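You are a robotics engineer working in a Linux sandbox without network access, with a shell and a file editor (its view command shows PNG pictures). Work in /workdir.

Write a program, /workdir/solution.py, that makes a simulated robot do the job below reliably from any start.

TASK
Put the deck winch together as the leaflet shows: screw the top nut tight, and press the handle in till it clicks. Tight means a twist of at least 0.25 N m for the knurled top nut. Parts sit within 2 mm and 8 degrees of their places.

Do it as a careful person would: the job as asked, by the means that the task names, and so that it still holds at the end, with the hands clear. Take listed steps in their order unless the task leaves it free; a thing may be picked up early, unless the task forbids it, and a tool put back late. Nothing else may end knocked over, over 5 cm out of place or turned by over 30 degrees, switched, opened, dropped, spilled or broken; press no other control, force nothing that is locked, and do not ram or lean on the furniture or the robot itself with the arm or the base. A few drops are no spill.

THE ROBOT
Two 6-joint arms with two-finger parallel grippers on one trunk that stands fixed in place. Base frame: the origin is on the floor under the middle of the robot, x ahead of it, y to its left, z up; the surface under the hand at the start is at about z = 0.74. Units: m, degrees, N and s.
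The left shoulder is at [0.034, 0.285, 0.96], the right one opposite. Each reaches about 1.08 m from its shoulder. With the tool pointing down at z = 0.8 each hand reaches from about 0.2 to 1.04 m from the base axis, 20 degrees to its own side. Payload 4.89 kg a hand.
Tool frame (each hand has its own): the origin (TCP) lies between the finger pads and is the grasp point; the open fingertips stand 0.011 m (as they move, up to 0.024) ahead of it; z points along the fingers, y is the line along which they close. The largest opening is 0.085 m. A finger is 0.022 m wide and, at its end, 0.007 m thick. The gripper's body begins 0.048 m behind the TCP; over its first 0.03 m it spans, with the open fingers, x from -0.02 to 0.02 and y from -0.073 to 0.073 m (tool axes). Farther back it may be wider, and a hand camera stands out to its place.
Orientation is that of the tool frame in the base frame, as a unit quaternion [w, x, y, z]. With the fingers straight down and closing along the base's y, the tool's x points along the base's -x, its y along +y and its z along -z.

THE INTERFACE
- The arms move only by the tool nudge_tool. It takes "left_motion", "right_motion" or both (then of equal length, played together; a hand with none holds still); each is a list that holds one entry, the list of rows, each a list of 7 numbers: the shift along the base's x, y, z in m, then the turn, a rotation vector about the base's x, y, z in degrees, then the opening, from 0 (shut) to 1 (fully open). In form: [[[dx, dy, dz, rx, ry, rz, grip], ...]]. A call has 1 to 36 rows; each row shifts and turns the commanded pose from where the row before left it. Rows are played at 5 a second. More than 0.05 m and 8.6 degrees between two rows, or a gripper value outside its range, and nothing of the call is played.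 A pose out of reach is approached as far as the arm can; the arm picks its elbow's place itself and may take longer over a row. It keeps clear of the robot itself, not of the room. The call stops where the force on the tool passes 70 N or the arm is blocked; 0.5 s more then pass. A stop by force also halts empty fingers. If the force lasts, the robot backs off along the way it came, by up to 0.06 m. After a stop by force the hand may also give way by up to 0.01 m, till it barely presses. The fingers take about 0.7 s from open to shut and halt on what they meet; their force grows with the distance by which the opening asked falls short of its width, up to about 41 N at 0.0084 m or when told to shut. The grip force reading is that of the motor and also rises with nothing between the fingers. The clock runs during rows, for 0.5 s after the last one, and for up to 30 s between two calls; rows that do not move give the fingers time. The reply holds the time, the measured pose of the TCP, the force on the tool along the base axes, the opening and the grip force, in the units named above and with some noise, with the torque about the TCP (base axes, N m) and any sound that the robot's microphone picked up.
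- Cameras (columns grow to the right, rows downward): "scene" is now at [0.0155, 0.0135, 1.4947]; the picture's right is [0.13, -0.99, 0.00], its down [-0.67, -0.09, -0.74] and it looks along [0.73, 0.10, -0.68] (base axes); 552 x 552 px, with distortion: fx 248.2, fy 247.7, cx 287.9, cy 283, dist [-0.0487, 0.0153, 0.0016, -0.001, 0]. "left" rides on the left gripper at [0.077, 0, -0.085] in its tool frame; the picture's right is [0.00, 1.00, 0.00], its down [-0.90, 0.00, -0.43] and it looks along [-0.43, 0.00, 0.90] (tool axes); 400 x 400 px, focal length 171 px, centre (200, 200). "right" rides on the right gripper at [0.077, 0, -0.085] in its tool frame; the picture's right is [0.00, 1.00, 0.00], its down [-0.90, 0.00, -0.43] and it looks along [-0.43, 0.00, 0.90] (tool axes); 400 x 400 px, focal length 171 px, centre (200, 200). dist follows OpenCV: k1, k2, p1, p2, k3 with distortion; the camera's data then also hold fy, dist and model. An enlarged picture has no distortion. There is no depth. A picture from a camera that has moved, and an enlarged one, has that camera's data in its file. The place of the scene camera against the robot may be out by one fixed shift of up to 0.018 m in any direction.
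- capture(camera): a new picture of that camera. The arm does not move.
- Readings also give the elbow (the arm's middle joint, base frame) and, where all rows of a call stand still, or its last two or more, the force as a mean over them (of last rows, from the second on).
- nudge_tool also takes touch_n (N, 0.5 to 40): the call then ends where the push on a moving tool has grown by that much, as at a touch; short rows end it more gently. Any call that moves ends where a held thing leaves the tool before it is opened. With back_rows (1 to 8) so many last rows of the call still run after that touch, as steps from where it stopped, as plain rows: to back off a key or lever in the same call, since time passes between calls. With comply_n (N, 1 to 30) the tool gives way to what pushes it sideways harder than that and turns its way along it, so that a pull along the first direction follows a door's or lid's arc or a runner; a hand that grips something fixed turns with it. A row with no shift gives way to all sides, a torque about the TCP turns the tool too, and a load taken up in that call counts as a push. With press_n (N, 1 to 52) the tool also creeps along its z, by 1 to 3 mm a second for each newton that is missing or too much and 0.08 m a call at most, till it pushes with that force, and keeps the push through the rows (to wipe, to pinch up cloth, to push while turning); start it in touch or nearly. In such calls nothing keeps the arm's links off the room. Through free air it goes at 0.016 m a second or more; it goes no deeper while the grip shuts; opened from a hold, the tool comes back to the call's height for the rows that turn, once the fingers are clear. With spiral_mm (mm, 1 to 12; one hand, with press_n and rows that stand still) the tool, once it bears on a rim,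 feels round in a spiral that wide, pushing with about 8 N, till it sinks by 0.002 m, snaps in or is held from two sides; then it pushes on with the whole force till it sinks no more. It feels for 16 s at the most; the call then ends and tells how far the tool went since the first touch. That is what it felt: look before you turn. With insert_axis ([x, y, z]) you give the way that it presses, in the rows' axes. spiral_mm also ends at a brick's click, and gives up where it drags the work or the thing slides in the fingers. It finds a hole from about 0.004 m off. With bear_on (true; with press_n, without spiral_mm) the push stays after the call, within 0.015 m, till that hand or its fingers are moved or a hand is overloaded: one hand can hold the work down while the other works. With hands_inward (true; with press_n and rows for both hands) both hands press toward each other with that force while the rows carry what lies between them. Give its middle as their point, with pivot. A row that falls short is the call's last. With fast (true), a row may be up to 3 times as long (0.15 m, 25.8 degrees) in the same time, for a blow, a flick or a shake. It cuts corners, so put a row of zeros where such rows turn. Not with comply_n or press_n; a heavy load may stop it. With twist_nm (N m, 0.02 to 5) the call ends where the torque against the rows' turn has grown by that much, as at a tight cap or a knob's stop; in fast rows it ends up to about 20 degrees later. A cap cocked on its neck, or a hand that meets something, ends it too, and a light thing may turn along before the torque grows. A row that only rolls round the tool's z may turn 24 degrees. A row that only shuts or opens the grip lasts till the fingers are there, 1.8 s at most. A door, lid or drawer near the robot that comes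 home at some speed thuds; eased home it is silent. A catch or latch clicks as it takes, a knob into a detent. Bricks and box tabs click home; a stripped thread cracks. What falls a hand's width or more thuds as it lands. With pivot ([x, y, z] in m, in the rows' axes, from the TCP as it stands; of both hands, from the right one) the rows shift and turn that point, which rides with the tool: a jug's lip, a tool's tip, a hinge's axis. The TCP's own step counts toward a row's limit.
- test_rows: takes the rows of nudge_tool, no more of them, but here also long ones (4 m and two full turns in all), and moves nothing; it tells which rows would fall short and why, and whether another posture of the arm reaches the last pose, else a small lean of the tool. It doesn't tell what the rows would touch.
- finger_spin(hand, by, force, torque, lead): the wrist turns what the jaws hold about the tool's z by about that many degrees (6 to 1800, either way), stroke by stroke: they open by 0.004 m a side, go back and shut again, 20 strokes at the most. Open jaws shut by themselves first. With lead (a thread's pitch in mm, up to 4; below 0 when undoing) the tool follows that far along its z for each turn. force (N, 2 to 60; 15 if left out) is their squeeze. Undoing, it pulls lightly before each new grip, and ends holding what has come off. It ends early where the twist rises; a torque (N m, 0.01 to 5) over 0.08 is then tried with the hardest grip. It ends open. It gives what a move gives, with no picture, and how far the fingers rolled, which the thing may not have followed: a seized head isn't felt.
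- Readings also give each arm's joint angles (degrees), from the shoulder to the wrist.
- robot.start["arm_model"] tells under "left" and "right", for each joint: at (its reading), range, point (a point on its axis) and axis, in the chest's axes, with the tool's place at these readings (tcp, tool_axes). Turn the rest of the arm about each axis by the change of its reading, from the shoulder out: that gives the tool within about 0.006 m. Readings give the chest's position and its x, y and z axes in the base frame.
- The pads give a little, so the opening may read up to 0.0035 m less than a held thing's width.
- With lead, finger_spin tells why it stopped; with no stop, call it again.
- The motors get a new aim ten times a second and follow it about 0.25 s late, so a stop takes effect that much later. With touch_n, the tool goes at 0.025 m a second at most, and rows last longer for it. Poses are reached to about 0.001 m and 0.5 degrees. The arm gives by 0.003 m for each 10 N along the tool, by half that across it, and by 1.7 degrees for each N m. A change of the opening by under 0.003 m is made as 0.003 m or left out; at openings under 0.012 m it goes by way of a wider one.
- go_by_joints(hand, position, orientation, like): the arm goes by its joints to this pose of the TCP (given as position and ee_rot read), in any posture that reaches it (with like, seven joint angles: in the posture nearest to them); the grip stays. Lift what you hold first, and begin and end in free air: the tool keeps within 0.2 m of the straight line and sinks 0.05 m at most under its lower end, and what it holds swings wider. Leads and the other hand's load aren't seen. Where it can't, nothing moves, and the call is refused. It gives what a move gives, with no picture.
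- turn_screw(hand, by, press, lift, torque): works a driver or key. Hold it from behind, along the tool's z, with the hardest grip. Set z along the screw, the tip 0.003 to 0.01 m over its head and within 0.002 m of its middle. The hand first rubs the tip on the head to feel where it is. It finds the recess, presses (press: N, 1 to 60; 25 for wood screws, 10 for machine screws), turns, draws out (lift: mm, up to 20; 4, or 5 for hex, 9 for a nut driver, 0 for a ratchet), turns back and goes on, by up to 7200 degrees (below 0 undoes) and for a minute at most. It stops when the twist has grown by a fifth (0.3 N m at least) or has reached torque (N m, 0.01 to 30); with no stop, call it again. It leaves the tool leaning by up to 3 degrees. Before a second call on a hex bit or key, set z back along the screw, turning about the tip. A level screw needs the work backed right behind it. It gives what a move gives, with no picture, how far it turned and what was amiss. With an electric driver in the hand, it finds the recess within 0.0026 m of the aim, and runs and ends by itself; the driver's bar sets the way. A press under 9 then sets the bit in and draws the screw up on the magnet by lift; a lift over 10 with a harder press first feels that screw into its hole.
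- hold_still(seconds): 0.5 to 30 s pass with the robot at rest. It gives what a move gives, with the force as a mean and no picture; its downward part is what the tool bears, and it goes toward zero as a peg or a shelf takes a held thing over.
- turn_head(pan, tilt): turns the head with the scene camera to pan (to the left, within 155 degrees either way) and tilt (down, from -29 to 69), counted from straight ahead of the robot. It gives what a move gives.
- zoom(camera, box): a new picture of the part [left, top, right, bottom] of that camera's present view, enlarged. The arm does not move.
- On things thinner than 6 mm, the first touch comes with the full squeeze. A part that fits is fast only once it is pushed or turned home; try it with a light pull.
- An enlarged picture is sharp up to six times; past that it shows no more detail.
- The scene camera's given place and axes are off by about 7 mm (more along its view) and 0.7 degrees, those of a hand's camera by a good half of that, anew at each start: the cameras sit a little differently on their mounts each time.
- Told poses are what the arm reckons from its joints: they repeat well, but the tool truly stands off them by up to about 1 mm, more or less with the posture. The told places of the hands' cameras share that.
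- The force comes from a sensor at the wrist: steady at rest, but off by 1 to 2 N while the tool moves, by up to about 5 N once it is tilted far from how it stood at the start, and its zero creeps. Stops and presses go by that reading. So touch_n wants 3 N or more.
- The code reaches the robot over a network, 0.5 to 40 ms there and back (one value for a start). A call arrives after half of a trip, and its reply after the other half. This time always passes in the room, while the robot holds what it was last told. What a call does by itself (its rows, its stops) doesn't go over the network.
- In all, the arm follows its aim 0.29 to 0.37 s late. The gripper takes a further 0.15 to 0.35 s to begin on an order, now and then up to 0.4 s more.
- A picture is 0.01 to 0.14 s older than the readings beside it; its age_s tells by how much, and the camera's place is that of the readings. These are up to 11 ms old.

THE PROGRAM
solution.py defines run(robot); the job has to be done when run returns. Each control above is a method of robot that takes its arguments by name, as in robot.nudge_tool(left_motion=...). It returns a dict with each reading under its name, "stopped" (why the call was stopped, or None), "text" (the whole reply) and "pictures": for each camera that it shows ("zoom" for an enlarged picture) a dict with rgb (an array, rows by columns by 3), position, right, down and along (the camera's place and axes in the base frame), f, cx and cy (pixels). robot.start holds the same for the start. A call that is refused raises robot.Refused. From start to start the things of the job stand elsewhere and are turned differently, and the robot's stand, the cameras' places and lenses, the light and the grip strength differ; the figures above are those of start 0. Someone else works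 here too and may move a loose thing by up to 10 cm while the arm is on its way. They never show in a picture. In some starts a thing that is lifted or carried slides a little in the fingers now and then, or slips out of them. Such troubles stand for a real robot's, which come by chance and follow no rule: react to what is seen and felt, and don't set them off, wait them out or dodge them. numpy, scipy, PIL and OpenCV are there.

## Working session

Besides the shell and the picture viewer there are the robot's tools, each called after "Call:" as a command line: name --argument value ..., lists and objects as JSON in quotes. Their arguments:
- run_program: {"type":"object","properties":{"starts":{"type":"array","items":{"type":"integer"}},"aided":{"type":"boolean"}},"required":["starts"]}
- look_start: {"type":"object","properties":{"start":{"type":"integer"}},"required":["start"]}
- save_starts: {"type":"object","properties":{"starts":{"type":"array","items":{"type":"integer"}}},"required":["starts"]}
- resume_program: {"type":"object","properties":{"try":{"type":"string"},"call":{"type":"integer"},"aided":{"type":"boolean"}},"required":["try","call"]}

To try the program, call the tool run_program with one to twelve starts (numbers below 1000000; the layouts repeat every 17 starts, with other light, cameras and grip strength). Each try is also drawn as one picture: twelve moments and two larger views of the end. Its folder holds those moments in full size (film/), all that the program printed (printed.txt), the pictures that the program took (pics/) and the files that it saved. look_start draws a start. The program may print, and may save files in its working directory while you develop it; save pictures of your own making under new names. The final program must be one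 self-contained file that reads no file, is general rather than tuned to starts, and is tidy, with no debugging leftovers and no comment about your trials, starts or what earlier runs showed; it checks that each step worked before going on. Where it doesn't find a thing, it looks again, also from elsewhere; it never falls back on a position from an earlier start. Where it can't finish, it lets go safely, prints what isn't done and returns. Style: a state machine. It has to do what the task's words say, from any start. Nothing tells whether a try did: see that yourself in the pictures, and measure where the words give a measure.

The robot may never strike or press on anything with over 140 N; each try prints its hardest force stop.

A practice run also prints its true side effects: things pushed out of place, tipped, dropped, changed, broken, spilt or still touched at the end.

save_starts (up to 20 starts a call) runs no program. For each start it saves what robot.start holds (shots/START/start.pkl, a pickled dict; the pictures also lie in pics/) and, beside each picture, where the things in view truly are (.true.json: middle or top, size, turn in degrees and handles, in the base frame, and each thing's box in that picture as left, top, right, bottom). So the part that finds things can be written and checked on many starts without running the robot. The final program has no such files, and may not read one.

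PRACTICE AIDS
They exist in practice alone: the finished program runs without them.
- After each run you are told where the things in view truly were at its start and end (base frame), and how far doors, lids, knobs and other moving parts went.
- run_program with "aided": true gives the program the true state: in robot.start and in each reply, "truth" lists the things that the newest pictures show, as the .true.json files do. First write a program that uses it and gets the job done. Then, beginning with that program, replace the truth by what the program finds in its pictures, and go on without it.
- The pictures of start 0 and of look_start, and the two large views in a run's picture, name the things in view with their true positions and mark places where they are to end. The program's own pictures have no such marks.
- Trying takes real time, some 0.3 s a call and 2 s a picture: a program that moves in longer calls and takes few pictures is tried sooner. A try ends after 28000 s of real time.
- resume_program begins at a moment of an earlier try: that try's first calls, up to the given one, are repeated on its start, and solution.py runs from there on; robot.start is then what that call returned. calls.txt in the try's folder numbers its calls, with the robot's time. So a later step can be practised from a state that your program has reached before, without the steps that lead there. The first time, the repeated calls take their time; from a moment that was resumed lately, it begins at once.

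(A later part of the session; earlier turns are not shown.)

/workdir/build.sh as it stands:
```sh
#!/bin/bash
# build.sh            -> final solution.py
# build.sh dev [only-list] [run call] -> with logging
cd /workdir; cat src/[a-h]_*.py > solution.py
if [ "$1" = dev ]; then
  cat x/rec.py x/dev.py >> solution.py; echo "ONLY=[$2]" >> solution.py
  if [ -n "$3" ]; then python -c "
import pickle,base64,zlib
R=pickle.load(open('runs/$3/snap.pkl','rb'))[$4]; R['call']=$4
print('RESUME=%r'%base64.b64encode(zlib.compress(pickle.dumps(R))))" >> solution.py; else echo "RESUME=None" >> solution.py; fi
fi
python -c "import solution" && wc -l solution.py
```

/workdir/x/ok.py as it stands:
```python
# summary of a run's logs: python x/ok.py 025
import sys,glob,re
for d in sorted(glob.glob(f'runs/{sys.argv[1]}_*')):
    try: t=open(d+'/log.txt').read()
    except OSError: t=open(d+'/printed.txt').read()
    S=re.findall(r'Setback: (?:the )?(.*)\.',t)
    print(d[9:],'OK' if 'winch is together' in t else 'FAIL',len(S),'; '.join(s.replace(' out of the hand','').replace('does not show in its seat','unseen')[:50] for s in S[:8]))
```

View /workdir/v/a.png

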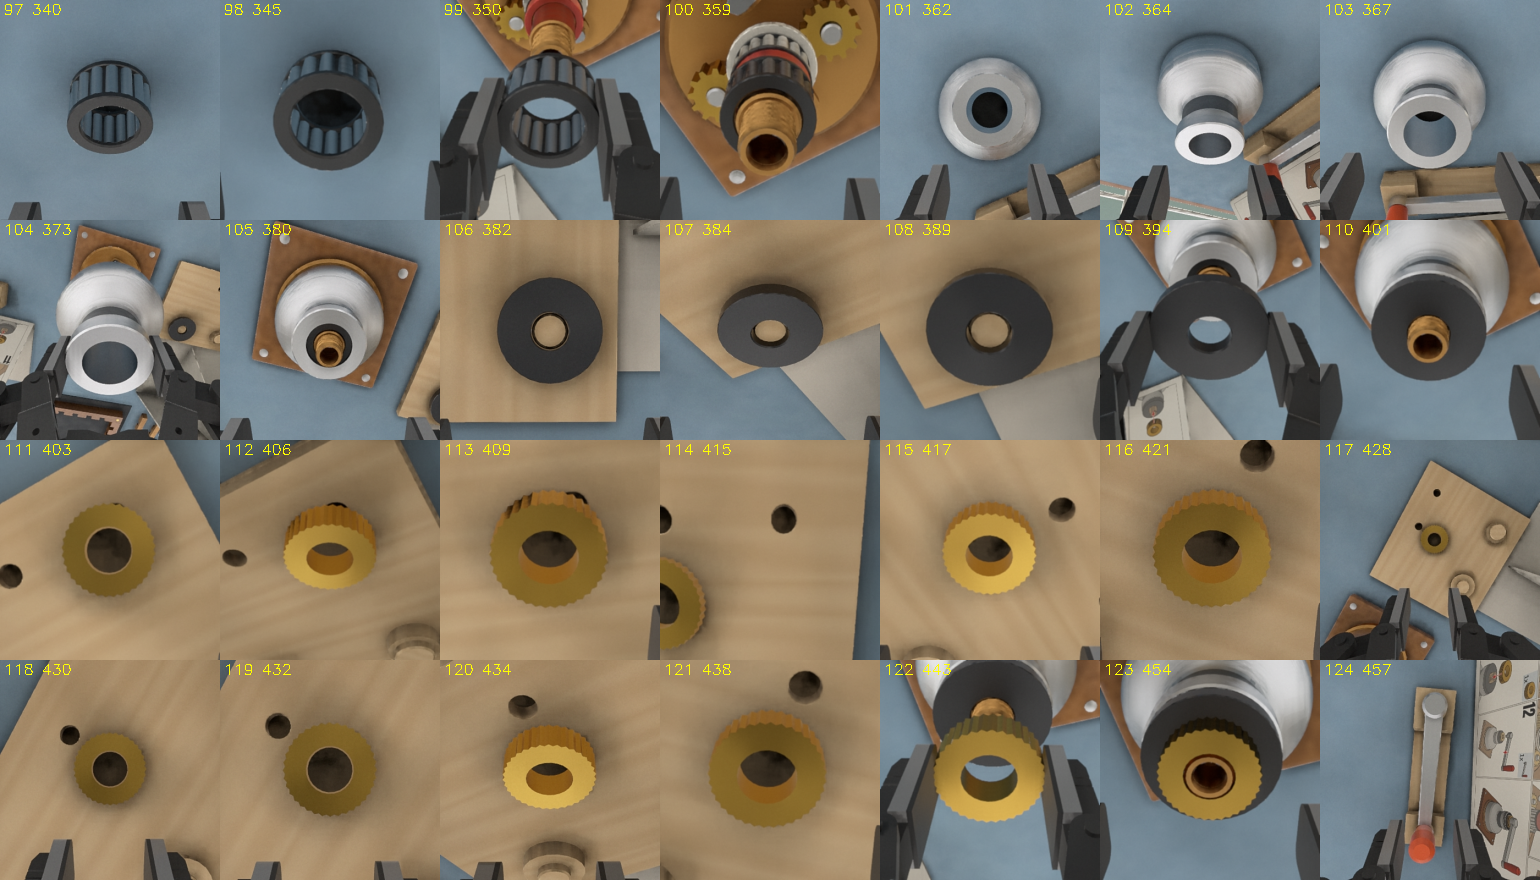

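View /workdir/v/b.png

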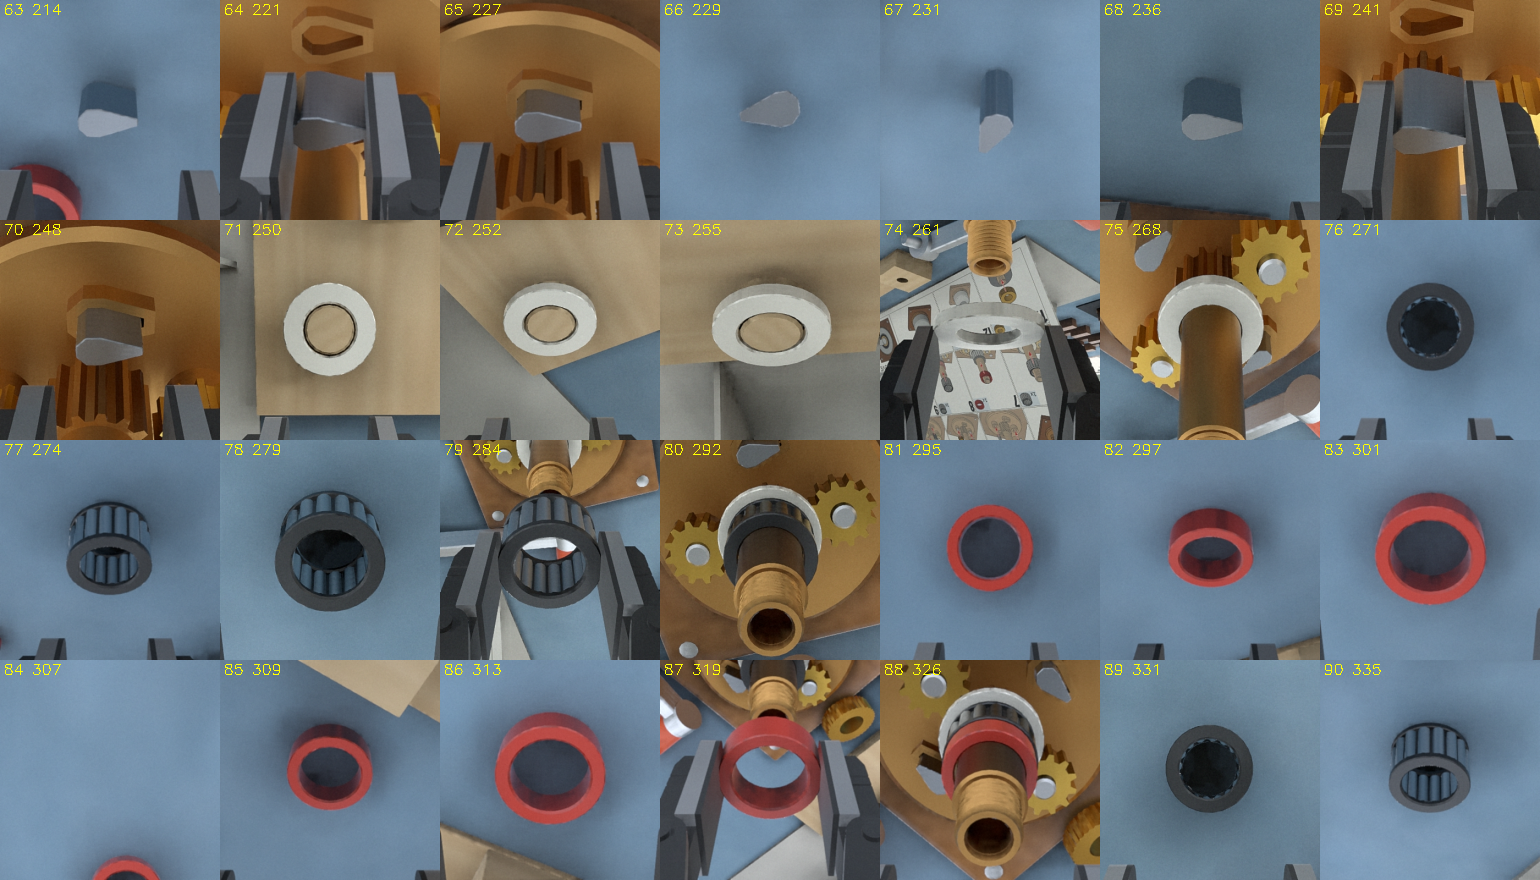

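```bash
cd /workdir && cat src/a_geometry.py src/b_shapes.py; grep -n "#" solution.py | grep -v -- "# ---" 
```

```text
"""Puts the deck winch together, part by part, in the order of its leaflet.

Every thing on the bench has a small 3-D model. The models are fitted to the pictures to
find the things, and the same models keep the arms clear of them. A state machine at the
end of the file fetches each part, seats it and looks whether it sits.
Units: m, degrees and N; the outlines of the models are written in mm.
"""
import contextlib
import heapq
import itertools
from dataclasses import dataclass
from functools import cache, cached_property, lru_cache

import cv2
import numpy as np
from scipy.optimize import least_squares
from scipy.spatial import KDTree
from scipy.spatial.transform import Rotation

MM = 0.001
X, Y, Z = np.eye(3)
TABLE = 0.74


# ---------------------------------------------------------------- poses

def pose(rotation=np.eye(3), position=(0, 0, 0)):
    matrix = np.eye(4)
    matrix[:3, :3], matrix[:3, 3] = rotation, position
    return matrix


def shift(vector):
    return pose(position=vector)


def turn(vector):
    """The pose that turns by a rotation vector in degrees."""
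    return pose(cv2.Rodrigues(np.radians(np.asarray(vector, float)))[0])


def turn_about(point, vector):
    return shift(point) @ turn(vector) @ shift(-np.asarray(point))


def turn_between(first, second):
    """The rotation vector (degrees, base axes) that takes one pose's axes to another's."""
    return Rotation.from_matrix(second[:3, :3] @ first[:3, :3].T).as_rotvec(degrees=True)


def righting(direction, point):
    """The least turn about a point that makes a direction point up."""
    return turn_about(point, unit(np.cross(direction, Z)) * angle(direction, Z))


def inverse(frame):
    return pose(frame[:3, :3].T, -frame[:3, 3] @ frame[:3, :3])


def carry(frame, points):
    """Points given in a frame, told in the frame's parent."""
    return np.asarray(points) @ frame[:3, :3].T + frame[:3, 3]


def within(frame, points):
    """Points given in a frame's parent, told in the frame."""
    return (np.asarray(points) - frame[:3, 3]) @ frame[:3, :3]


def length(vectors):
    return np.linalg.norm(vectors, axis=-1)


def unit(vectors):
    return vectors / np.maximum(length(vectors), 1e-12)[..., None]


def angle(first, second):
    return np.degrees(np.arccos(np.clip(unit(first) @ unit(second), -1, 1)))


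def heading(vector):
    return np.degrees(np.arctan2(vector[1], vector[0]))


def wrap(degrees, period=360):
    return (degrees + period / 2) % period - period / 2


def ramp(values, zero, one):
    return np.clip((values - zero) / (one - zero), 0, 1)


# ---------------------------------------------------------------- models of the things

def lathe(profile, at=(0, 0), sides=48):
    """Rings of a turned solid; the (radius, height) profile runs outward, up and inward."""
    angles = np.linspace(0, 2 * np.pi, sides, endpoint=False)
    return np.array([np.c_[at[0] + radius * np.cos(angles), at[1] + radius * np.sin(angles),
                           np.full(sides, height)] for radius, height in profile])


def tube(inner, outer, top, foot=0, at=(0, 0)):
    return lathe([(inner, foot), (outer, foot), (outer, top), (inner, top), (inner, foot)], at)


def prism(outline, foot, top, hole=None):
    """Rings of an anticlockwise outline drawn upward, with or without a hole through it."""
    outline = np.array(outline, float)
    core = np.broadcast_to(outline.mean(0), outline.shape) if hole is None else hole
    rings = [(core, foot), (outline, foot), (outline, top), (core, top), (core, foot)]
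    return np.array([np.c_[ring, np.full(len(ring), height)] for ring, height in rings])


def block(x0, x1, y0, y1, foot, top):
    return prism([(x0, y0), (x1, y0), (x1, y1), (x0, y1)], foot, top)


def slab(outline, x0, x1):
    """A (y, z) outline drawn out along x."""
    return prism(outline, x0, x1)[..., [2, 0, 1]]


def mirrored(lower_half):
    """An outline made whole by its mirror image in the x axis."""
    return np.array(lower_half + [(x, -y) for x, y in reversed(lower_half)], float)


def toothed(count, root, tip, bore, top):
    """Rings of a spur gear."""
    angles = np.radians((np.arange(count)[:, None] * 360 / count + [-8.6, -3.6, 3.6, 8.6]).ravel())
    spokes = np.c_[np.cos(angles), np.sin(angles)]
    return prism(spokes * np.tile([root, tip, tip, root], count)[:, None], 0, top, spokes * bore)


class Shape:
    """A solid made of coloured stacks of rings, sampled every so many mm over its faces and along its edges.

    It looks the same again after a turn by its period.
    It is spotted by its first piece, which shows in the cue's colour.
    """

    def __init__(self, name, spacing, period, *pieces, cue=None):
        self.name, self.spacing, self.period, self.cue = name, spacing * MM, period, cue or pieces[0][0]
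        faces, edges, colours = [], [], []
        for colour, rings in pieces:
            ahead = np.roll(rings, -1, 1)
            quads = np.stack([rings[:-1], ahead[:-1], ahead[1:], rings[1:]], 2) * MM
            normals = unit(np.cross(quads[:, :, 2] - quads[:, :, 0], quads[:, :, 3] - quads[:, :, 1]))
            faces.append(self._face_samples(quads, normals))
            edges.append(self._edge_samples(quads, normals))
            colours += [colour] * len(faces[-1])
        self.points, self.normals = np.concatenate(faces).transpose(1, 0, 2)
        self.edge_points, self.edge_steps, *self.edge_sides = np.concatenate(edges).transpose(1, 0, 2)
        self.sharp = (self.edge_sides[0] * self.edge_sides[1]).sum(1) < 0.8
        self.colours = np.array(colours)
        self.low, self.high = self.edge_points.min(0), self.edge_points.max(0)
        self.middle, self.size = (self.low + self.high) / 2, length(self.high - self.low)

    def _fractions(self, span):
        count = max(1, int(np.ceil(span / self.spacing)))
        return (np.arange(count) + 0.5) / count

    def _face_samples(self, quads, normals):
        samples = []
        for (a, b, c, d), normal in zip(quads.reshape(-1, 4, 3), normals.reshape(-1, 3)):
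            if length(normal) > 0.5:
                across = self._fractions(1.5 * max(length(b - a), length(c - d)))[:, None, None]
                along = self._fractions(1.5 * max(length(d - a), length(c - b)))[None, :, None]
                near, far = a + across * (b - a), d + across * (c - d)
                points = (near + along * (far - near)).reshape(-1, 3)
                samples.append(np.stack([points, np.broadcast_to(normal, points.shape)], 1))
        samples = np.concatenate(samples)
        cells = np.c_[np.floor(samples[:, 0] / self.spacing), np.round(samples[:, 1])]
        return samples[np.sort(np.unique(cells, axis=0, return_index=True)[1])]

    def _edge_samples(self, quads, normals):
        samples = []
        for corner, adjoining in (1, np.roll(normals, 1, 0)), (3, np.roll(normals, 1, 1)):
            for quad, one, other in zip(quads.reshape(-1, 4, 3), normals.reshape(-1, 3), adjoining.reshape(-1, 3)):
                span = quad[corner] - quad[0]
                if length(span) > 1e-6 and length(np.cross(one, other)) > 0.02:
                    fractions = self._fractions(length(span))
                    samples += [(quad[0] + part * span, span / len(fractions), one, other) for part in fractions]
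        return np.array(samples)


ROUND = 0
PAWL_TAPER = 16.5
CRANK = 155
BALANCE_POINT = np.array([90, 0, 29]) * MM
SCREWS = np.array([(x, y, 15) for x in (-62, 62) for y in (-62, 62)]) * MM

BOSS = tube(5.7, 10.5, 34, foot=24, at=(0, 32))
POCKET_OUTSIDE = mirrored([(-8, -3.3), (-3.3, -8), (2.4, -8), (16.5, -3.8)])
POCKET_INSIDE = mirrored([(-5, -2.1), (-2.1, -5), (2, -5), (13.5, -1.6)])
POCKET = carry(turn(-90 * Z), prism(POCKET_OUTSIDE, 24, 32, POCKET_INSIDE)) + 33 * X
BOSSES_AND_POCKETS = [('brass', piece * [side, side, 1]) for piece in (BOSS, POCKET) for side in (1, -1)]

SEATS = Shape('seats', 1, 180, *BOSSES_AND_POCKETS)
BASE = Shape('base', 2, 180,
             ('brass', lathe([(57, 14), (57, 22), (55, 24), (16.5, 24), (16.5, 50), (12, 50), (12, 111), (9.7, 112),
                              (9.7, 132.5), (9, 133.5), (6.8, 133.5), (6.8, 116), (0, 116), (0, 14), (57, 14)])),
             *BOSSES_AND_POCKETS, ('brown', block(-75, 75, -75, 75, 0, 14)),
             *[('steel', lathe([(0, 14), (5.4, 14), (0, 15.5), (0, 14)], screw[:2] / MM, 16)) for screw in SCREWS])
BOARD = Shape('parts board', 3, 360,
              ('wood', block(-95, 95, -85, 85, 0, 12)),
              ('wood', lathe([(0, 12), (16, 12), (16, 21), (11.5, 21), (11.5, 26), (0, 26), (0, 12)], (-52, 48))),
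              ('wood', lathe([(0, 12), (20, 12), (20, 21), (9, 21), (9, 26), (0, 26), (0, 12)], (40, 45))))
REST = Shape('handle rest', 3, 360,
             ('wood', block(-100, -50, -25, 25, 0, 23)), ('wood', block(-50, 60, -25, 25, 0, 6)),
             ('wood', block(60, 100, -25, 25, 0, 28)))
LEAFLET = Shape('leaflet', 8, 360,
                ('paper', block(-210, 210, -96, 96, 0, 2)),
                ('paper', slab([(-96, 2), (-92, 2), (58, 263), (54, 265)], -210, 210)),
                *[('paper', slab([(81, 2), (85, 2), (24, 200), (20, 200)], x - 2, x + 2)) for x in (-126, 126)])
SHEET = shift([0, -0.094, 0.002]) @ turn(-29.7 * X), (-0.213, -0.004, 0), (0.213, 0.004, 0.306)

AXLE = Shape('gear axle', 1, ROUND,
             ('steel', lathe([(0, 0), (3.9, 0), (5, 1.1), (5, 26.9), (3.9, 28), (0, 28), (0, 0)])))
GEAR = Shape('gear', 1, 30, ('gold', toothed(12, 11.7, 14.4, 5.3, 14)))
PAWL = Shape('pawl', 1, 360, ('steel', prism(mirrored([(-4.5, -1.9), (-1.9, -4.5), (1.9, -4.5), (13, -1.2)]), 0, 20)))
WASHER = Shape('thrust washer', 1.5, ROUND, ('white', tube(12.5, 21.2, 5)))
BEARING = Shape('roller bearing', 1.5, ROUND,
                ('dark', lathe([(12.5, 3), (12.5, 0), (18, 0), (18, 3)])),
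                ('dark', lathe([(18, 19), (18, 22), (12.5, 22), (12.5, 19)])),
                ('steel', lathe([(18, 3), (18, 19)])), ('steel', lathe([(12.5, 19), (12.5, 3)])), cue='black')
SPACER = Shape('bearing spacer', 1.5, ROUND, ('red', tube(12.5, 17, 12)))
DRUM = Shape('drum', 2.5, ROUND,
             ('steel', lathe([(49, 0), (53, 0), (53, 27), (48, 35), (28, 49), (26, 53), (26, 70), (30, 78), (30, 87),
                              (29, 88), (18.5, 88), (18.5, 30), (49, 29), (49, 0)])))
RING = Shape('top ring', 1.5, ROUND, ('black', tube(10.4, 29, 8)))
NUT = Shape('top nut', 1.5, ROUND, ('gold', tube(10.2, 19.5, 12)))
HANDLE = Shape('handle', 2, 360,
               ('red', lathe([(0, 36), (11.3, 36), (13.3, 70), (13, 98.5), (9, 103), (0, 103), (0, 36)], (CRANK, 0))),
               ('steel', lathe([(0, 0), (5, 0), (6.1, 1.2), (6.1, 17.5), (15, 17.5), (15, 36), (11, 39),
                                (0, 39), (0, 0)])),
               ('steel', prism(mirrored([(10, -11), (CRANK - 8, -8.5)]), 23, 35)),
               ('steel', tube(0, 12, 36, 22, (CRANK, 0))))


@dataclass(eq=False)
class Body:
    """A thing at a place, and how well the pictures bear that out."""
    shape: Shape
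    frame: np.ndarray
    score: float = 0.0

    @cached_property
    def points(self):
        return carry(self.frame, self.shape.points)

    @property
    def middle(self):
        return carry(self.frame, self.shape.middle)

    @property
    def axis(self):
        return self.frame[:3, 2]

    @property
    def skyward(self):
        """For each point, how squarely its face looks up: from -1 to 1."""
        return self.shape.normals @ self.frame[2, :3]

    @property
    def bottom(self):
        return self.points[:, 2].min()

    def moved(self, motion):
        return Body(self.shape, motion @ self.frame, self.score)

    def turned_over(self):
        return Body(self.shape, self.frame @ turn_about(self.shape.middle, 180 * X), self.score)


def apart(one, other):
    """By how many metres and degrees two poses of a part differ, leaving aside turns that do not show."""
    swivel = abs(wrap(heading(one.frame[:3, 0] @ other.frame[:3, :3]))) if one.shape.period == 360 else 0
    return length(one.middle - other.middle), max(angle(one.axis, other.axis), swivel)


def close_to(one, other, metres, degrees):
    return all(np.less(apart(one, other), (metres, degrees)))


def same_part(one, other):
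    """Whether two bodies are too near each other to be two parts."""
    return one.shape is other.shape and length(one.middle - other.middle) < one.shape.size / 6
294:# Colours as soft ranges of (lightness, warmth, greenness), each counted from the bench top's.
566:# How a part may lie, as (roll, pitch): as it is set out, fallen over on the level, or leaning on something.
1379:            seen = seen.turned_over()  # its faces look alike, so what was known of them stands
1958:            arm.glide(shift(-3 * MM * Z) @ tool, MM / 2, touch_n=3)  # its thin tip lies flat on the bench
```

```bash
cd /workdir && ./build.sh && cp solution.py keep/v042.py && wc -l solution.py && python x/lint.py; ls | head -60
```

```text
2178 solution.py
2178 solution.py
blank runs 0 trailing 0
build.sh
keep
lm.py
mont.py
pics
runs
shots
show.py
solution.py
src
start0
tr.py
v
x
```

Call:
run_program --starts '[155,156,158,159,160,169,171]'

```text
start 155: the program ran to its end; ended at 1258 s after 459 calls; force stops 0; side effects: none; picture: runs/042_start155/film.png
truly, at the start (base frame, m): gear axle middle [0.63, -0.009, 0.754], turned -99.0 degrees; winch gear middle [0.883, 0.059, 0.747], turned -122.0 degrees; winch pawl middle [0.643, -0.082, 0.75], turned 149.0 degrees; roller bearing middle [0.944, 0.014, 0.751], turned 18.0 degrees; winch gear middle [0.701, 0.474, 0.747], turned 148.0 degrees; roller bearing middle [0.559, -0.043, 0.751], turned -35.0 degrees; thrust washer middle [0.808, 0.267, 0.763], turned -90.0 degrees; bearing spacer middle [0.73, -0.174, 0.746], turned -32.0 degrees; winch drum middle [0.696, -0.287, 0.784], turned 92.0 degrees; top ring middle [0.805, 0.175, 0.765], turned -90.0 degrees; knurled top nut middle [0.606, 0.077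, 0.746], turned -49.0 degrees; winch handle middle [0.804, -0.347, 0.797], turned -92.0 degrees; handle rest middle [0.804, -0.345, 0.754], turned -92.0 degrees
truly, at the end (base frame, m): winch gear middle [0.74, -0.032, 0.781], turned -38.0 degrees; roller bearing middle [0.74, 0.0, 0.806], turned 23.0 degrees; winch gear middle [0.74, 0.031, 0.781], turned 52.0 degrees; roller bearing middle [0.74, 0.0, 0.84], turned -21.0 degrees; thrust washer middle [0.74, 0.0, 0.792], turned -126.0 degrees; bearing spacer middle [0.74, 0.0, 0.823], turned -28.0 degrees; winch drum middle [0.74, 0.0, 0.809], turned 110.0 degrees; top ring middle [0.74, 0.0, 0.857], turned -94.0 degrees; knurled top nut middle [0.74, 0.0, 0.867], turned -10.0 degrees; winch handle middle [0.74, -0.077, 0.908], turned -90.0 degrees; anchor down button middle [0.48, -0.746, 0.778], slid to -0.0 (shut 0.0, open 0.003)
truly, parts that move: anchor down button slides from 0 (shut) to 3 (open) mm: -0 at the start, -0 to -0 on the way, -0 at the end
The gear axle is in place.
The gear axle is in place.
The gear is in place.
The gear is in place.
The pawl is in place.
The pawl is in place.
The thrust washer is in place.
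The roller bearing is in place.
The bearing spacer is in place.
The roller bearing is in place.
The drum is in place.
The top ring is in place.
The top nut is in place.
Setback: the handle does not go in.
The handle is in place.
The winch is together, its nut is tight and its handle has clicked in.

start 156: the program ran to its end; ended at 1138 s after 403 calls; force stops 0; side effects: none; picture: runs/042_start156/film.png
truly, at the start (base frame, m): gear axle middle [0.624, -0.043, 0.754], turned 134.0 degrees; winch gear middle [0.599, 0.459, 0.747], turned -155.0 degrees; roller bearing middle [0.562, -0.01, 0.751], turned -163.0 degrees; gear axle middle [0.785, 0.413, 0.754], turned 30.0 degrees; winch gear middle [0.759, 0.462, 0.747], turned 59.0 degrees; winch pawl middle [0.633, -0.082, 0.75], turned -55.0 degrees; roller bearing middle [0.816, -0.051, 0.751], turned -161.0 degrees; thrust washer middle [0.778, 0.328, 0.763], turned -95.0 degrees; bearing spacer middle [0.968, 0.018, 0.746], turned 105.0 degrees; winch drum middle [0.615, -0.214, 0.784], turned -101.0 degrees; top ring middle [0.768, 0.237, 0.765], turned -95.0 degrees; knurled top nut middle [0.568, 0.16, 0.746], turned 179.0 degrees; winch handle middle [0.76, -0.249, 0.789], turned -94.0 degrees; winch parts board middle [0.726, 0.28, 0.753], turned -95.0 degrees
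truly, at the end (base frame, m): gear axle middle [0.74, 0.082, 0.778], turned 89.0 degrees; winch gear middle [0.74, 0.082, 0.781], turned 111.0 degrees; roller bearing middle [0.74, 0.05, 0.806], turned -148.0 degrees; winch gear middle [0.74, 0.018, 0.781], turned 111.0 degrees; winch pawl middle [0.707, 0.054, 0.774], turned 90.0 degrees; thrust washer middle [0.74, 0.05, 0.792], turned -147.0 degrees; bearing spacer middle [0.74, 0.05, 0.823], turned 120.0 degrees; winch drum middle [0.74, 0.05, 0.809], turned -70.0 degrees; top ring middle [0.74, 0.05, 0.857], turned -111.0 degrees; knurled top nut middle [0.74, 0.05, 0.867], turned -148.0 degrees; winch handle middle [0.74, -0.027, 0.908], turned -90.0 degrees; anchor down button middle [0.48, -0.696, 0.778], slid to -0.0 (shut 0.0, open 0.003)
truly, parts that move: anchor down button slides from 0 (shut) to 3 (open) mm: -0 at the start, -0 to -0 on the way, -0 at the end
The gear axle is in place.
The gear axle is in place.
The gear is in place.
Setback: the gear slipped out of the hand.
The gear is in place.
The pawl is in place.
The pawl is in place.
The thrust washer is in place.
The roller bearing is in place.
The bearing spacer is in place.
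The roller bearing is in place.
The drum is in place.
The top ring is in place.
The top nut is in place.
The handle is in place.
The winch is together, its nut is tight and its handle has clicked in.

start 158: the program ran to its end; ended at 1260 s after 430 calls; force stops 0; side effects: none; picture: runs/042_start158/film.png
truly, at the start (base frame, m): gear axle middle [0.656, 0.058, 0.754], turned -93.0 degrees; winch gear middle [0.836, 0.522, 0.747], turned -167.0 degrees; winch pawl middle [0.726, 0.027, 0.75], turned -169.0 degrees; roller bearing middle [0.846, -0.132, 0.751], turned 140.0 degrees; gear axle middle [0.736, -0.014, 0.754], turned -134.0 degrees; winch gear middle [0.81, 0.444, 0.747], turned 158.0 degrees; winch pawl middle [0.782, -0.298, 0.75], turned 140.0 degrees; roller bearing middle [0.789, -0.056, 0.751], turned 8.0 degrees; thrust washer middle [0.885, 0.328, 0.763], turned -84.0 degrees; bearing spacer middle [0.992, 0.053, 0.746], turned 174.0 degrees; winch drum middle [0.687, -0.214, 0.784], turned 95.0 degrees; top ring middle [0.892, 0.236, 0.765], turned -84.0 degrees; knurled top nut middle [0.687, 0.232, 0.746], turned 69.0 degrees; winch handle middle [0.878, -0.369, 0.756], turned 97.0 degrees; winch parts board middle [0.843, 0.271, 0.753], turned -84.0 degrees
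truly, at the end (base frame, m): gear axle middle [0.84, 0.082, 0.778], turned -150.0 degrees; winch gear middle [0.84, 0.083, 0.781], turned 111.0 degrees; winch pawl middle [0.873, 0.046, 0.774], turned -90.0 degrees; roller bearing middle [0.84, 0.05, 0.84], turned 165.0 degrees; gear axle middle [0.84, 0.018, 0.778], turned -74.0 degrees; winch gear middle [0.841, 0.018, 0.781], turned -129.0 degrees; winch pawl middle [0.807, 0.054, 0.774], turned 90.0 degrees; roller bearing middle [0.84, 0.05, 0.806], turned 57.0 degrees; thrust washer middle [0.84, 0.05, 0.792], turned -126.0 degrees; bearing spacer middle [0.84, 0.05, 0.823], turned -174.0 degrees; winch drum middle [0.84, 0.05, 0.809], turned 113.0 degrees; top ring middle [0.84, 0.05, 0.857], turned -94.0 degrees; knurled top nut middle [0.84, 0.05, 0.867], turned 83.0 degrees; winch handle middle [0.839, -0.027, 0.908], turned -91.0 degrees; anchor down button middle [0.58, -0.696, 0.778], slid to -0.0 (shut 0.0, open 0.003)
truly, parts that move: anchor down button slides from 0 (shut) to 3 (open) mm: -0 at the start, -0 to -0 on the way, -0 at the end
The gear axle is in place.
The gear axle is in place.
The gear is in place.
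The gear is in place.
The pawl is in place.
The pawl is in place.
The thrust washer is in place.
The roller bearing is in place.
The bearing spacer is in place.
The roller bearing is in place.
The drum is in place.
The top ring is in place.
The top nut is in place.
The handle is in place.
The winch is together, its nut is tight and its handle has clicked in.

start 159: the program ran to its end; ended at 1279 s after 451 calls; force stops 0; side effects: none; picture: runs/042_start159/film.png
truly, at the start (base frame, m): gear axle middle [0.751, 0.148, 0.754], turned -2.0 degrees; winch gear middle [0.883, 0.43, 0.747], turned -72.0 degrees; roller bearing middle [0.9, -0.07, 0.751], turned 84.0 degrees; gear axle middle [0.65, 0.323, 0.754], turned -140.0 degrees; winch gear middle [0.771, 0.5, 0.747], turned 1.0 degrees; winch pawl middle [0.76, -0.345, 0.75], turned -99.0 degrees; roller bearing middle [0.681, 0.053, 0.751], turned -16.0 degrees; thrust washer middle [0.881, 0.321, 0.763], turned -94.0 degrees; bearing spacer middle [0.993, 0.07, 0.746], turned -36.0 degrees; winch drum middle [0.747, -0.211, 0.784], turned 56.0 degrees; top ring middle [0.872, 0.229, 0.765], turned -94.0 degrees; knurled top nut middle [0.71, -0.01, 0.746], turned 176.0 degrees; winch handle middle [0.88, -0.291, 0.797], turned -93.0 degrees
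truly, at the end (base frame, m): winch gear middle [0.84, 0.082, 0.781], turned -99.0 degrees; winch pawl middle [0.807, 0.054, 0.774], turned 90.0 degrees; roller bearing middle [0.84, 0.05, 0.84], turned -7.0 degrees; thrust washer middle [0.84, 0.05, 0.792], turned -139.0 degrees; bearing spacer middle [0.84, 0.05, 0.823], turned -41.0 degrees; winch drum middle [0.84, 0.05, 0.809], turned 85.0 degrees; top ring middle [0.84, 0.05, 0.857], turned -115.0 degrees; knurled top nut middle [0.84, 0.05, 0.867], turned -138.0 degrees; winch handle middle [0.84, -0.027, 0.908], turned -90.0 degrees; anchor down button middle [0.58, -0.696, 0.778], slid to -0.0 (shut 0.0, open 0.003)
truly, parts that move: anchor down button slides from 0 (shut) to 3 (open) mm: -0 at the start, -0 to -0 on the way, -0 at the end
The gear axle is in place.
The gear axle is in place.
The gear is in place.
The gear is in place.
The pawl is in place.
Setback: the pawl has slid too far in the fingers.
Setback: the pawl slipped out of the hand.
The pawl is in place.
The thrust washer is in place.
The roller bearing is in place.
The bearing spacer is in place.
The roller bearing is in place.
The drum is in place.
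The top ring is in place.
The top nut is in place.
The handle is in place.
The winch is together, its nut is tight and its handle has clicked in.

start 160: the program ran to its end; ended at 1586 s after 544 calls; force stops 0; side effects: none; picture: runs/042_start160/film.png
truly, at the start (base frame, m): winch gear middle [0.715, 0.279, 0.747], turned -116.0 degrees; winch pawl middle [0.575, -0.137, 0.75], turned -11.0 degrees; roller bearing middle [0.884, -0.051, 0.751], turned 178.0 degrees; gear axle middle [0.574, -0.091, 0.754], turned -74.0 degrees; winch gear middle [0.958, -0.116, 0.747], turned 14.0 degrees; winch pawl middle [0.612, -0.128, 0.75], turned 111.0 degrees; roller bearing middle [0.698, -0.29, 0.751], turned 131.0 degrees; thrust washer middle [0.799, 0.145, 0.763], turned -90.0 degrees; bearing spacer middle [0.617, -0.219, 0.746], turned 176.0 degrees; winch drum middle [0.629, -0.391, 0.784], turned -91.0 degrees; top ring middle [0.796, 0.053, 0.765], turned -90.0 degrees; knurled top nut middle [0.564, 0.047, 0.746], turned 16.0 degrees; winch handle middle [0.806, -0.404, 0.789], turned -80.0 degrees; handle rest middle [0.808, -0.433, 0.754], turned -85.0 degrees; winch parts board middle [0.751, 0.093, 0.753], turned -90.0 degrees; leaflet middle [0.941, 0.26, 0.873], turned 90.0 degrees
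truly, at the end (base frame, m): winch gear middle [0.741, -0.133, 0.781], turned -9.0 degrees; winch pawl middle [0.707, -0.096, 0.774], turned 91.0 degrees; roller bearing middle [0.74, -0.1, 0.84], turned 179.0 degrees; gear axle middle [0.74, -0.068, 0.778], turned -145.0 degrees; winch gear middle [0.74, -0.068, 0.781], turned -99.0 degrees; winch pawl middle [0.773, -0.104, 0.774], turned -90.0 degrees; roller bearing middle [0.74, -0.1, 0.806], turned 151.0 degrees; thrust washer middle [0.74, -0.1, 0.792], turned -124.0 degrees; bearing spacer middle [0.74, -0.1, 0.823], turned -174.0 degrees; winch drum middle [0.74, -0.1, 0.809], turned -71.0 degrees; top ring middle [0.74, -0.1, 0.857], turned -103.0 degrees; knurled top nut middle [0.74, -0.1, 0.867], turned 51.0 degrees; winch handle middle [0.74, -0.177, 0.908], turned -90.0 degrees
truly, parts that move: anchor down button slides from 0 (shut) to 3 (open) mm: -0 at the start, -0 to -0 on the way, -0 at the end
Setback: the gear axle slipped out of the hand.
Setback: the gear axle slipped out of the hand.
The gear axle is in place.
The gear axle is in place.
The gear is in place.
Setback: the gear slipped out of the hand.
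The gear is in place.
The pawl is in place.
The pawl is in place.
The thrust washer is in place.
The roller bearing is in place.
The bearing spacer is in place.
The roller bearing is in place.
The drum is in place.
The top ring is in place.
The top nut is in place.
Setback: the left arm was stopped on its way: the arm fell short.
The handle is in place.
The winch is together, its nut is tight and its handle has clicked in.

start 169: the program ran to its end; ended at 1161 s after 418 calls; force stops 0; side effects: none; picture: runs/042_start169/film.png
truly, at the start (base frame, m): winch gear middle [0.551, 0.249, 0.747], turned 151.0 degrees; winch pawl middle [0.537, -0.084, 0.75], turned -72.0 degrees; roller bearing middle [0.563, -0.155, 0.751], turned 153.0 degrees; winch gear middle [0.51, -0.025, 0.747], turned -170.0 degrees; winch pawl middle [0.655, -0.336, 0.75], turned 130.0 degrees; roller bearing middle [0.835, -0.098, 0.751], turned 97.0 degrees; thrust washer middle [0.758, 0.117, 0.763], turned -90.0 degrees; bearing spacer middle [0.624, -0.469, 0.746], turned 66.0 degrees; winch drum middle [0.528, -0.272, 0.784], turned 30.0 degrees; top ring middle [0.755, 0.025, 0.765], turned -90.0 degrees; knurled top nut middle [0.614, -0.006, 0.754], turned 79.0 degrees; winch handle middle [0.783, -0.376, 0.792], turned -76.0 degrees; winch parts board middle [0.71, 0.065, 0.753], turned -90.0 degrees; handle rest middle [0.775, -0.46, 0.754], turned -90.0 degrees
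truly, at the end (base frame, m): winch gear middle [0.69, -0.118, 0.781], turned 81.0 degrees; winch pawl middle [0.657, -0.146, 0.774], turned 90.0 degrees; roller bearing middle [0.69, -0.15, 0.84], turned 163.0 degrees; winch gear middle [0.691, -0.182, 0.781], turned -129.0 degrees; winch pawl middle [0.723, -0.154, 0.774], turned -90.0 degrees; roller bearing middle [0.69, -0.15, 0.806], turned 98.0 degrees; thrust washer middle [0.69, -0.15, 0.792], turned -115.0 degrees; bearing spacer middle [0.69, -0.15, 0.823], turned 104.0 degrees; winch drum middle [0.69, -0.15, 0.809], turned 45.0 degrees; top ring middle [0.69, -0.15, 0.857], turned -99.0 degrees; knurled top nut middle [0.69, -0.15, 0.867], turned 115.0 degrees; winch handle middle [0.69, -0.227, 0.908], turned -90.0 degrees
truly, parts that move: anchor down button slides from 0 (shut) to 3 (open) mm: -0 at the start, -0 to -0 on the way, -0 at the end
The gear axle is in place.
The gear axle is in place.
The gear is in place.
Setback: the gear has moved.
Setback: the gear is not where it was seen.
The gear is in place.
The pawl is in place.
The pawl is in place.
The thrust washer is in place.
The roller bearing is in place.
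The bearing spacer is in place.
The roller bearing is in place.
The drum is in place.
The top ring is in place.
The top nut is in place.
The handle is in place.
The winch is together, its nut is tight and its handle has clicked in.

start 171: the program ran to its end; ended at 1157 s after 408 calls; force stops 0; side effects: none; picture: runs/042_start171/film.png
truly, at the start (base frame, m): gear axle middle [0.635, -0.162, 0.754], turned -153.0 degrees; winch gear middle [0.519, -0.011, 0.747], turned -9.0 degrees; roller bearing middle [0.663, -0.272, 0.751], turned -155.0 degrees; gear axle middle [0.663, 0.246, 0.754], turned -42.0 degrees; winch gear middle [0.751, 0.309, 0.747], turned -70.0 degrees; winch pawl middle [0.858, -0.016, 0.75], turned -156.0 degrees; roller bearing middle [0.599, -0.115, 0.751], turned 89.0 degrees; thrust washer middle [0.858, 0.167, 0.763], turned -90.0 degrees; bearing spacer middle [1.008, -0.019, 0.746], turned 92.0 degrees; winch drum middle [0.625, -0.383, 0.784], turned 121.0 degrees; top ring middle [0.855, 0.075, 0.765], turned -90.0 degrees; knurled top nut middle [0.687, 0.104, 0.746], turned -138.0 degrees; winch handle middle [0.855, -0.428, 0.797], turned -85.0 degrees; winch parts board middle [0.81, 0.115, 0.753], turned -90.0 degrees
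truly, at the end (base frame, m): gear axle middle [0.79, -0.068, 0.778], turned 164.0 degrees; winch gear middle [0.79, -0.132, 0.781], turned 51.0 degrees; roller bearing middle [0.79, -0.1, 0.84], turned -141.0 degrees; gear axle middle [0.79, -0.132, 0.778], turned -12.0 degrees; winch gear middle [0.79, -0.068, 0.781], turned -159.0 degrees; winch pawl middle [0.757, -0.096, 0.774], turned 90.0 degrees; roller bearing middle [0.79, -0.1, 0.806], turned 88.0 degrees; thrust washer middle [0.79, -0.1, 0.792], turned -125.0 degrees; bearing spacer middle [0.79, -0.1, 0.823], turned 72.0 degrees; winch drum middle [0.79, -0.1, 0.809], turned 147.0 degrees; top ring middle [0.79, -0.1, 0.857], turned -113.0 degrees; knurled top nut middle [0.79, -0.1, 0.867], turned -39.0 degrees; winch handle middle [0.79, -0.177, 0.908], turned -90.0 degrees
truly, parts that move: anchor down button slides from 0 (shut) to 3 (open) mm: -0 at the start, -0 to -0 on the way, -0 at the end
The gear axle is in place.
The gear axle is in place.
The gear is in place.
The gear is in place.
The pawl is in place.
The pawl is in place.
The thrust washer is in place.
The roller bearing is in place.
The bearing spacer is in place.
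The roller bearing is in place.
The drum is in place.
The top ring is in place.
Setback: the top nut has moved.
Setback: the top nut is not where it was seen.
The top nut is in place.
The handle is in place.
The winch is together, its nut is tight and its handle has clicked in.
```

```bash
cd /workdir && python x/ok.py 042; ls runs/042_start155 runs/042_start155/film; cat runs/042_start155/calls.txt | tail -70 | cut -c1-220
```

```text
start155 OK 1 handle does not go in
start156 OK 1 gear slipped
start158 OK 0 
start159 OK 2 pawl has slid too far in the fingers; pawl slipped
start160 OK 4 gear axle slipped; gear axle slipped; gear slipped; left arm was stopped on its way: the arm fell shor
start169 OK 2 gear has moved; gear is not where it was seen
start171 OK 2 top nut has moved; top nut is not where it was seen
runs/042_start155:
calls.txt
film
film.png
pics
printed.txt
solution.py

runs/042_start155/film:
00_0s.png
01_42s.png
02_91s.png
03_121s.png
04_203s.png
05_297s.png
06_413s.png
07_574s.png
08_801s.png
09_940s.png
10_1112s.png
11_1258s.png
390 1109.7 s nudge_tool
391 1111.3 s nudge_tool
392 1112.4 s nudge_tool
393 1113.6 s nudge_tool
394 1115.2 s nudge_tool
395 1116.2 s nudge_tool
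396 1117.4 s nudge_tool
397 1119.0 s nudge_tool
398 1120.2 s nudge_tool
399 1121.4 s nudge_tool
400 1122.8 s nudge_tool
401 1123.9 s nudge_tool
402 1125.1 s nudge_tool
403 1126.5 s nudge_tool
404 1127.7 s nudge_tool
405 1128.9 s nudge_tool
406 1130.2 s nudge_tool
407 1131.4 s nudge_tool
408 1132.7 s nudge_tool
409 1134.3 s nudge_tool
410 1139.2 s nudge_tool
411 1141.2 s nudge_tool
412 1144.8 s nudge_tool
413 1146.7 s nudge_tool
414 1148.3 s nudge_tool
415 1152.1 s nudge_tool
416 1152.1 s zoom
417 1155.1 s nudge_tool
418 1155.1 s zoom
419 1157.3 s nudge_tool
420 1160.9 s nudge_tool
421 1168.8 s nudge_tool
422 1170.3 s nudge_tool
423 1170.3 s zoom
424 1174.0 s nudge_tool
425 1176.0 s nudge_tool
426 1178.0 s nudge_tool
427 1183.5 s nudge_tool
428 1183.5 s zoom
429 1187.5 s nudge_tool
430 1187.5 s zoom
431 1193.9 s nudge_tool
432 1193.9 s zoom
433 1195.8 s nudge_tool
434 1195.8 s zoom
435 1200.0 s nudge_tool
436 1202.5 s nudge_tool
437 1204.7 s nudge_tool
438 1207.1 s nudge_tool
439 1208.7 s nudge_tool
440 1210.9 s nudge_tool
441 1212.7 s nudge_tool
442 1214.5 s nudge_tool
443 1216.9 s nudge_tool
444 1217.0 s zoom
445 1220.9 s nudge_tool
446 1220.9 s zoom
447 1223.1 s nudge_tool
448 1229.8 s nudge_tool
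449 1235.9 s nudge_tool
450 1239.3 s nudge_tool
451 1241.5 s nudge_tool
452 1243.7 s nudge_tool
453 1245.3 s nudge_tool
454 1246.7 s nudge_tool
455 1249.4 s nudge_tool
456 1249.4 s zoom
457 1252.3 s nudge_tool
458 1252.4 s zoom
459 1257.8 s nudge_tool
```

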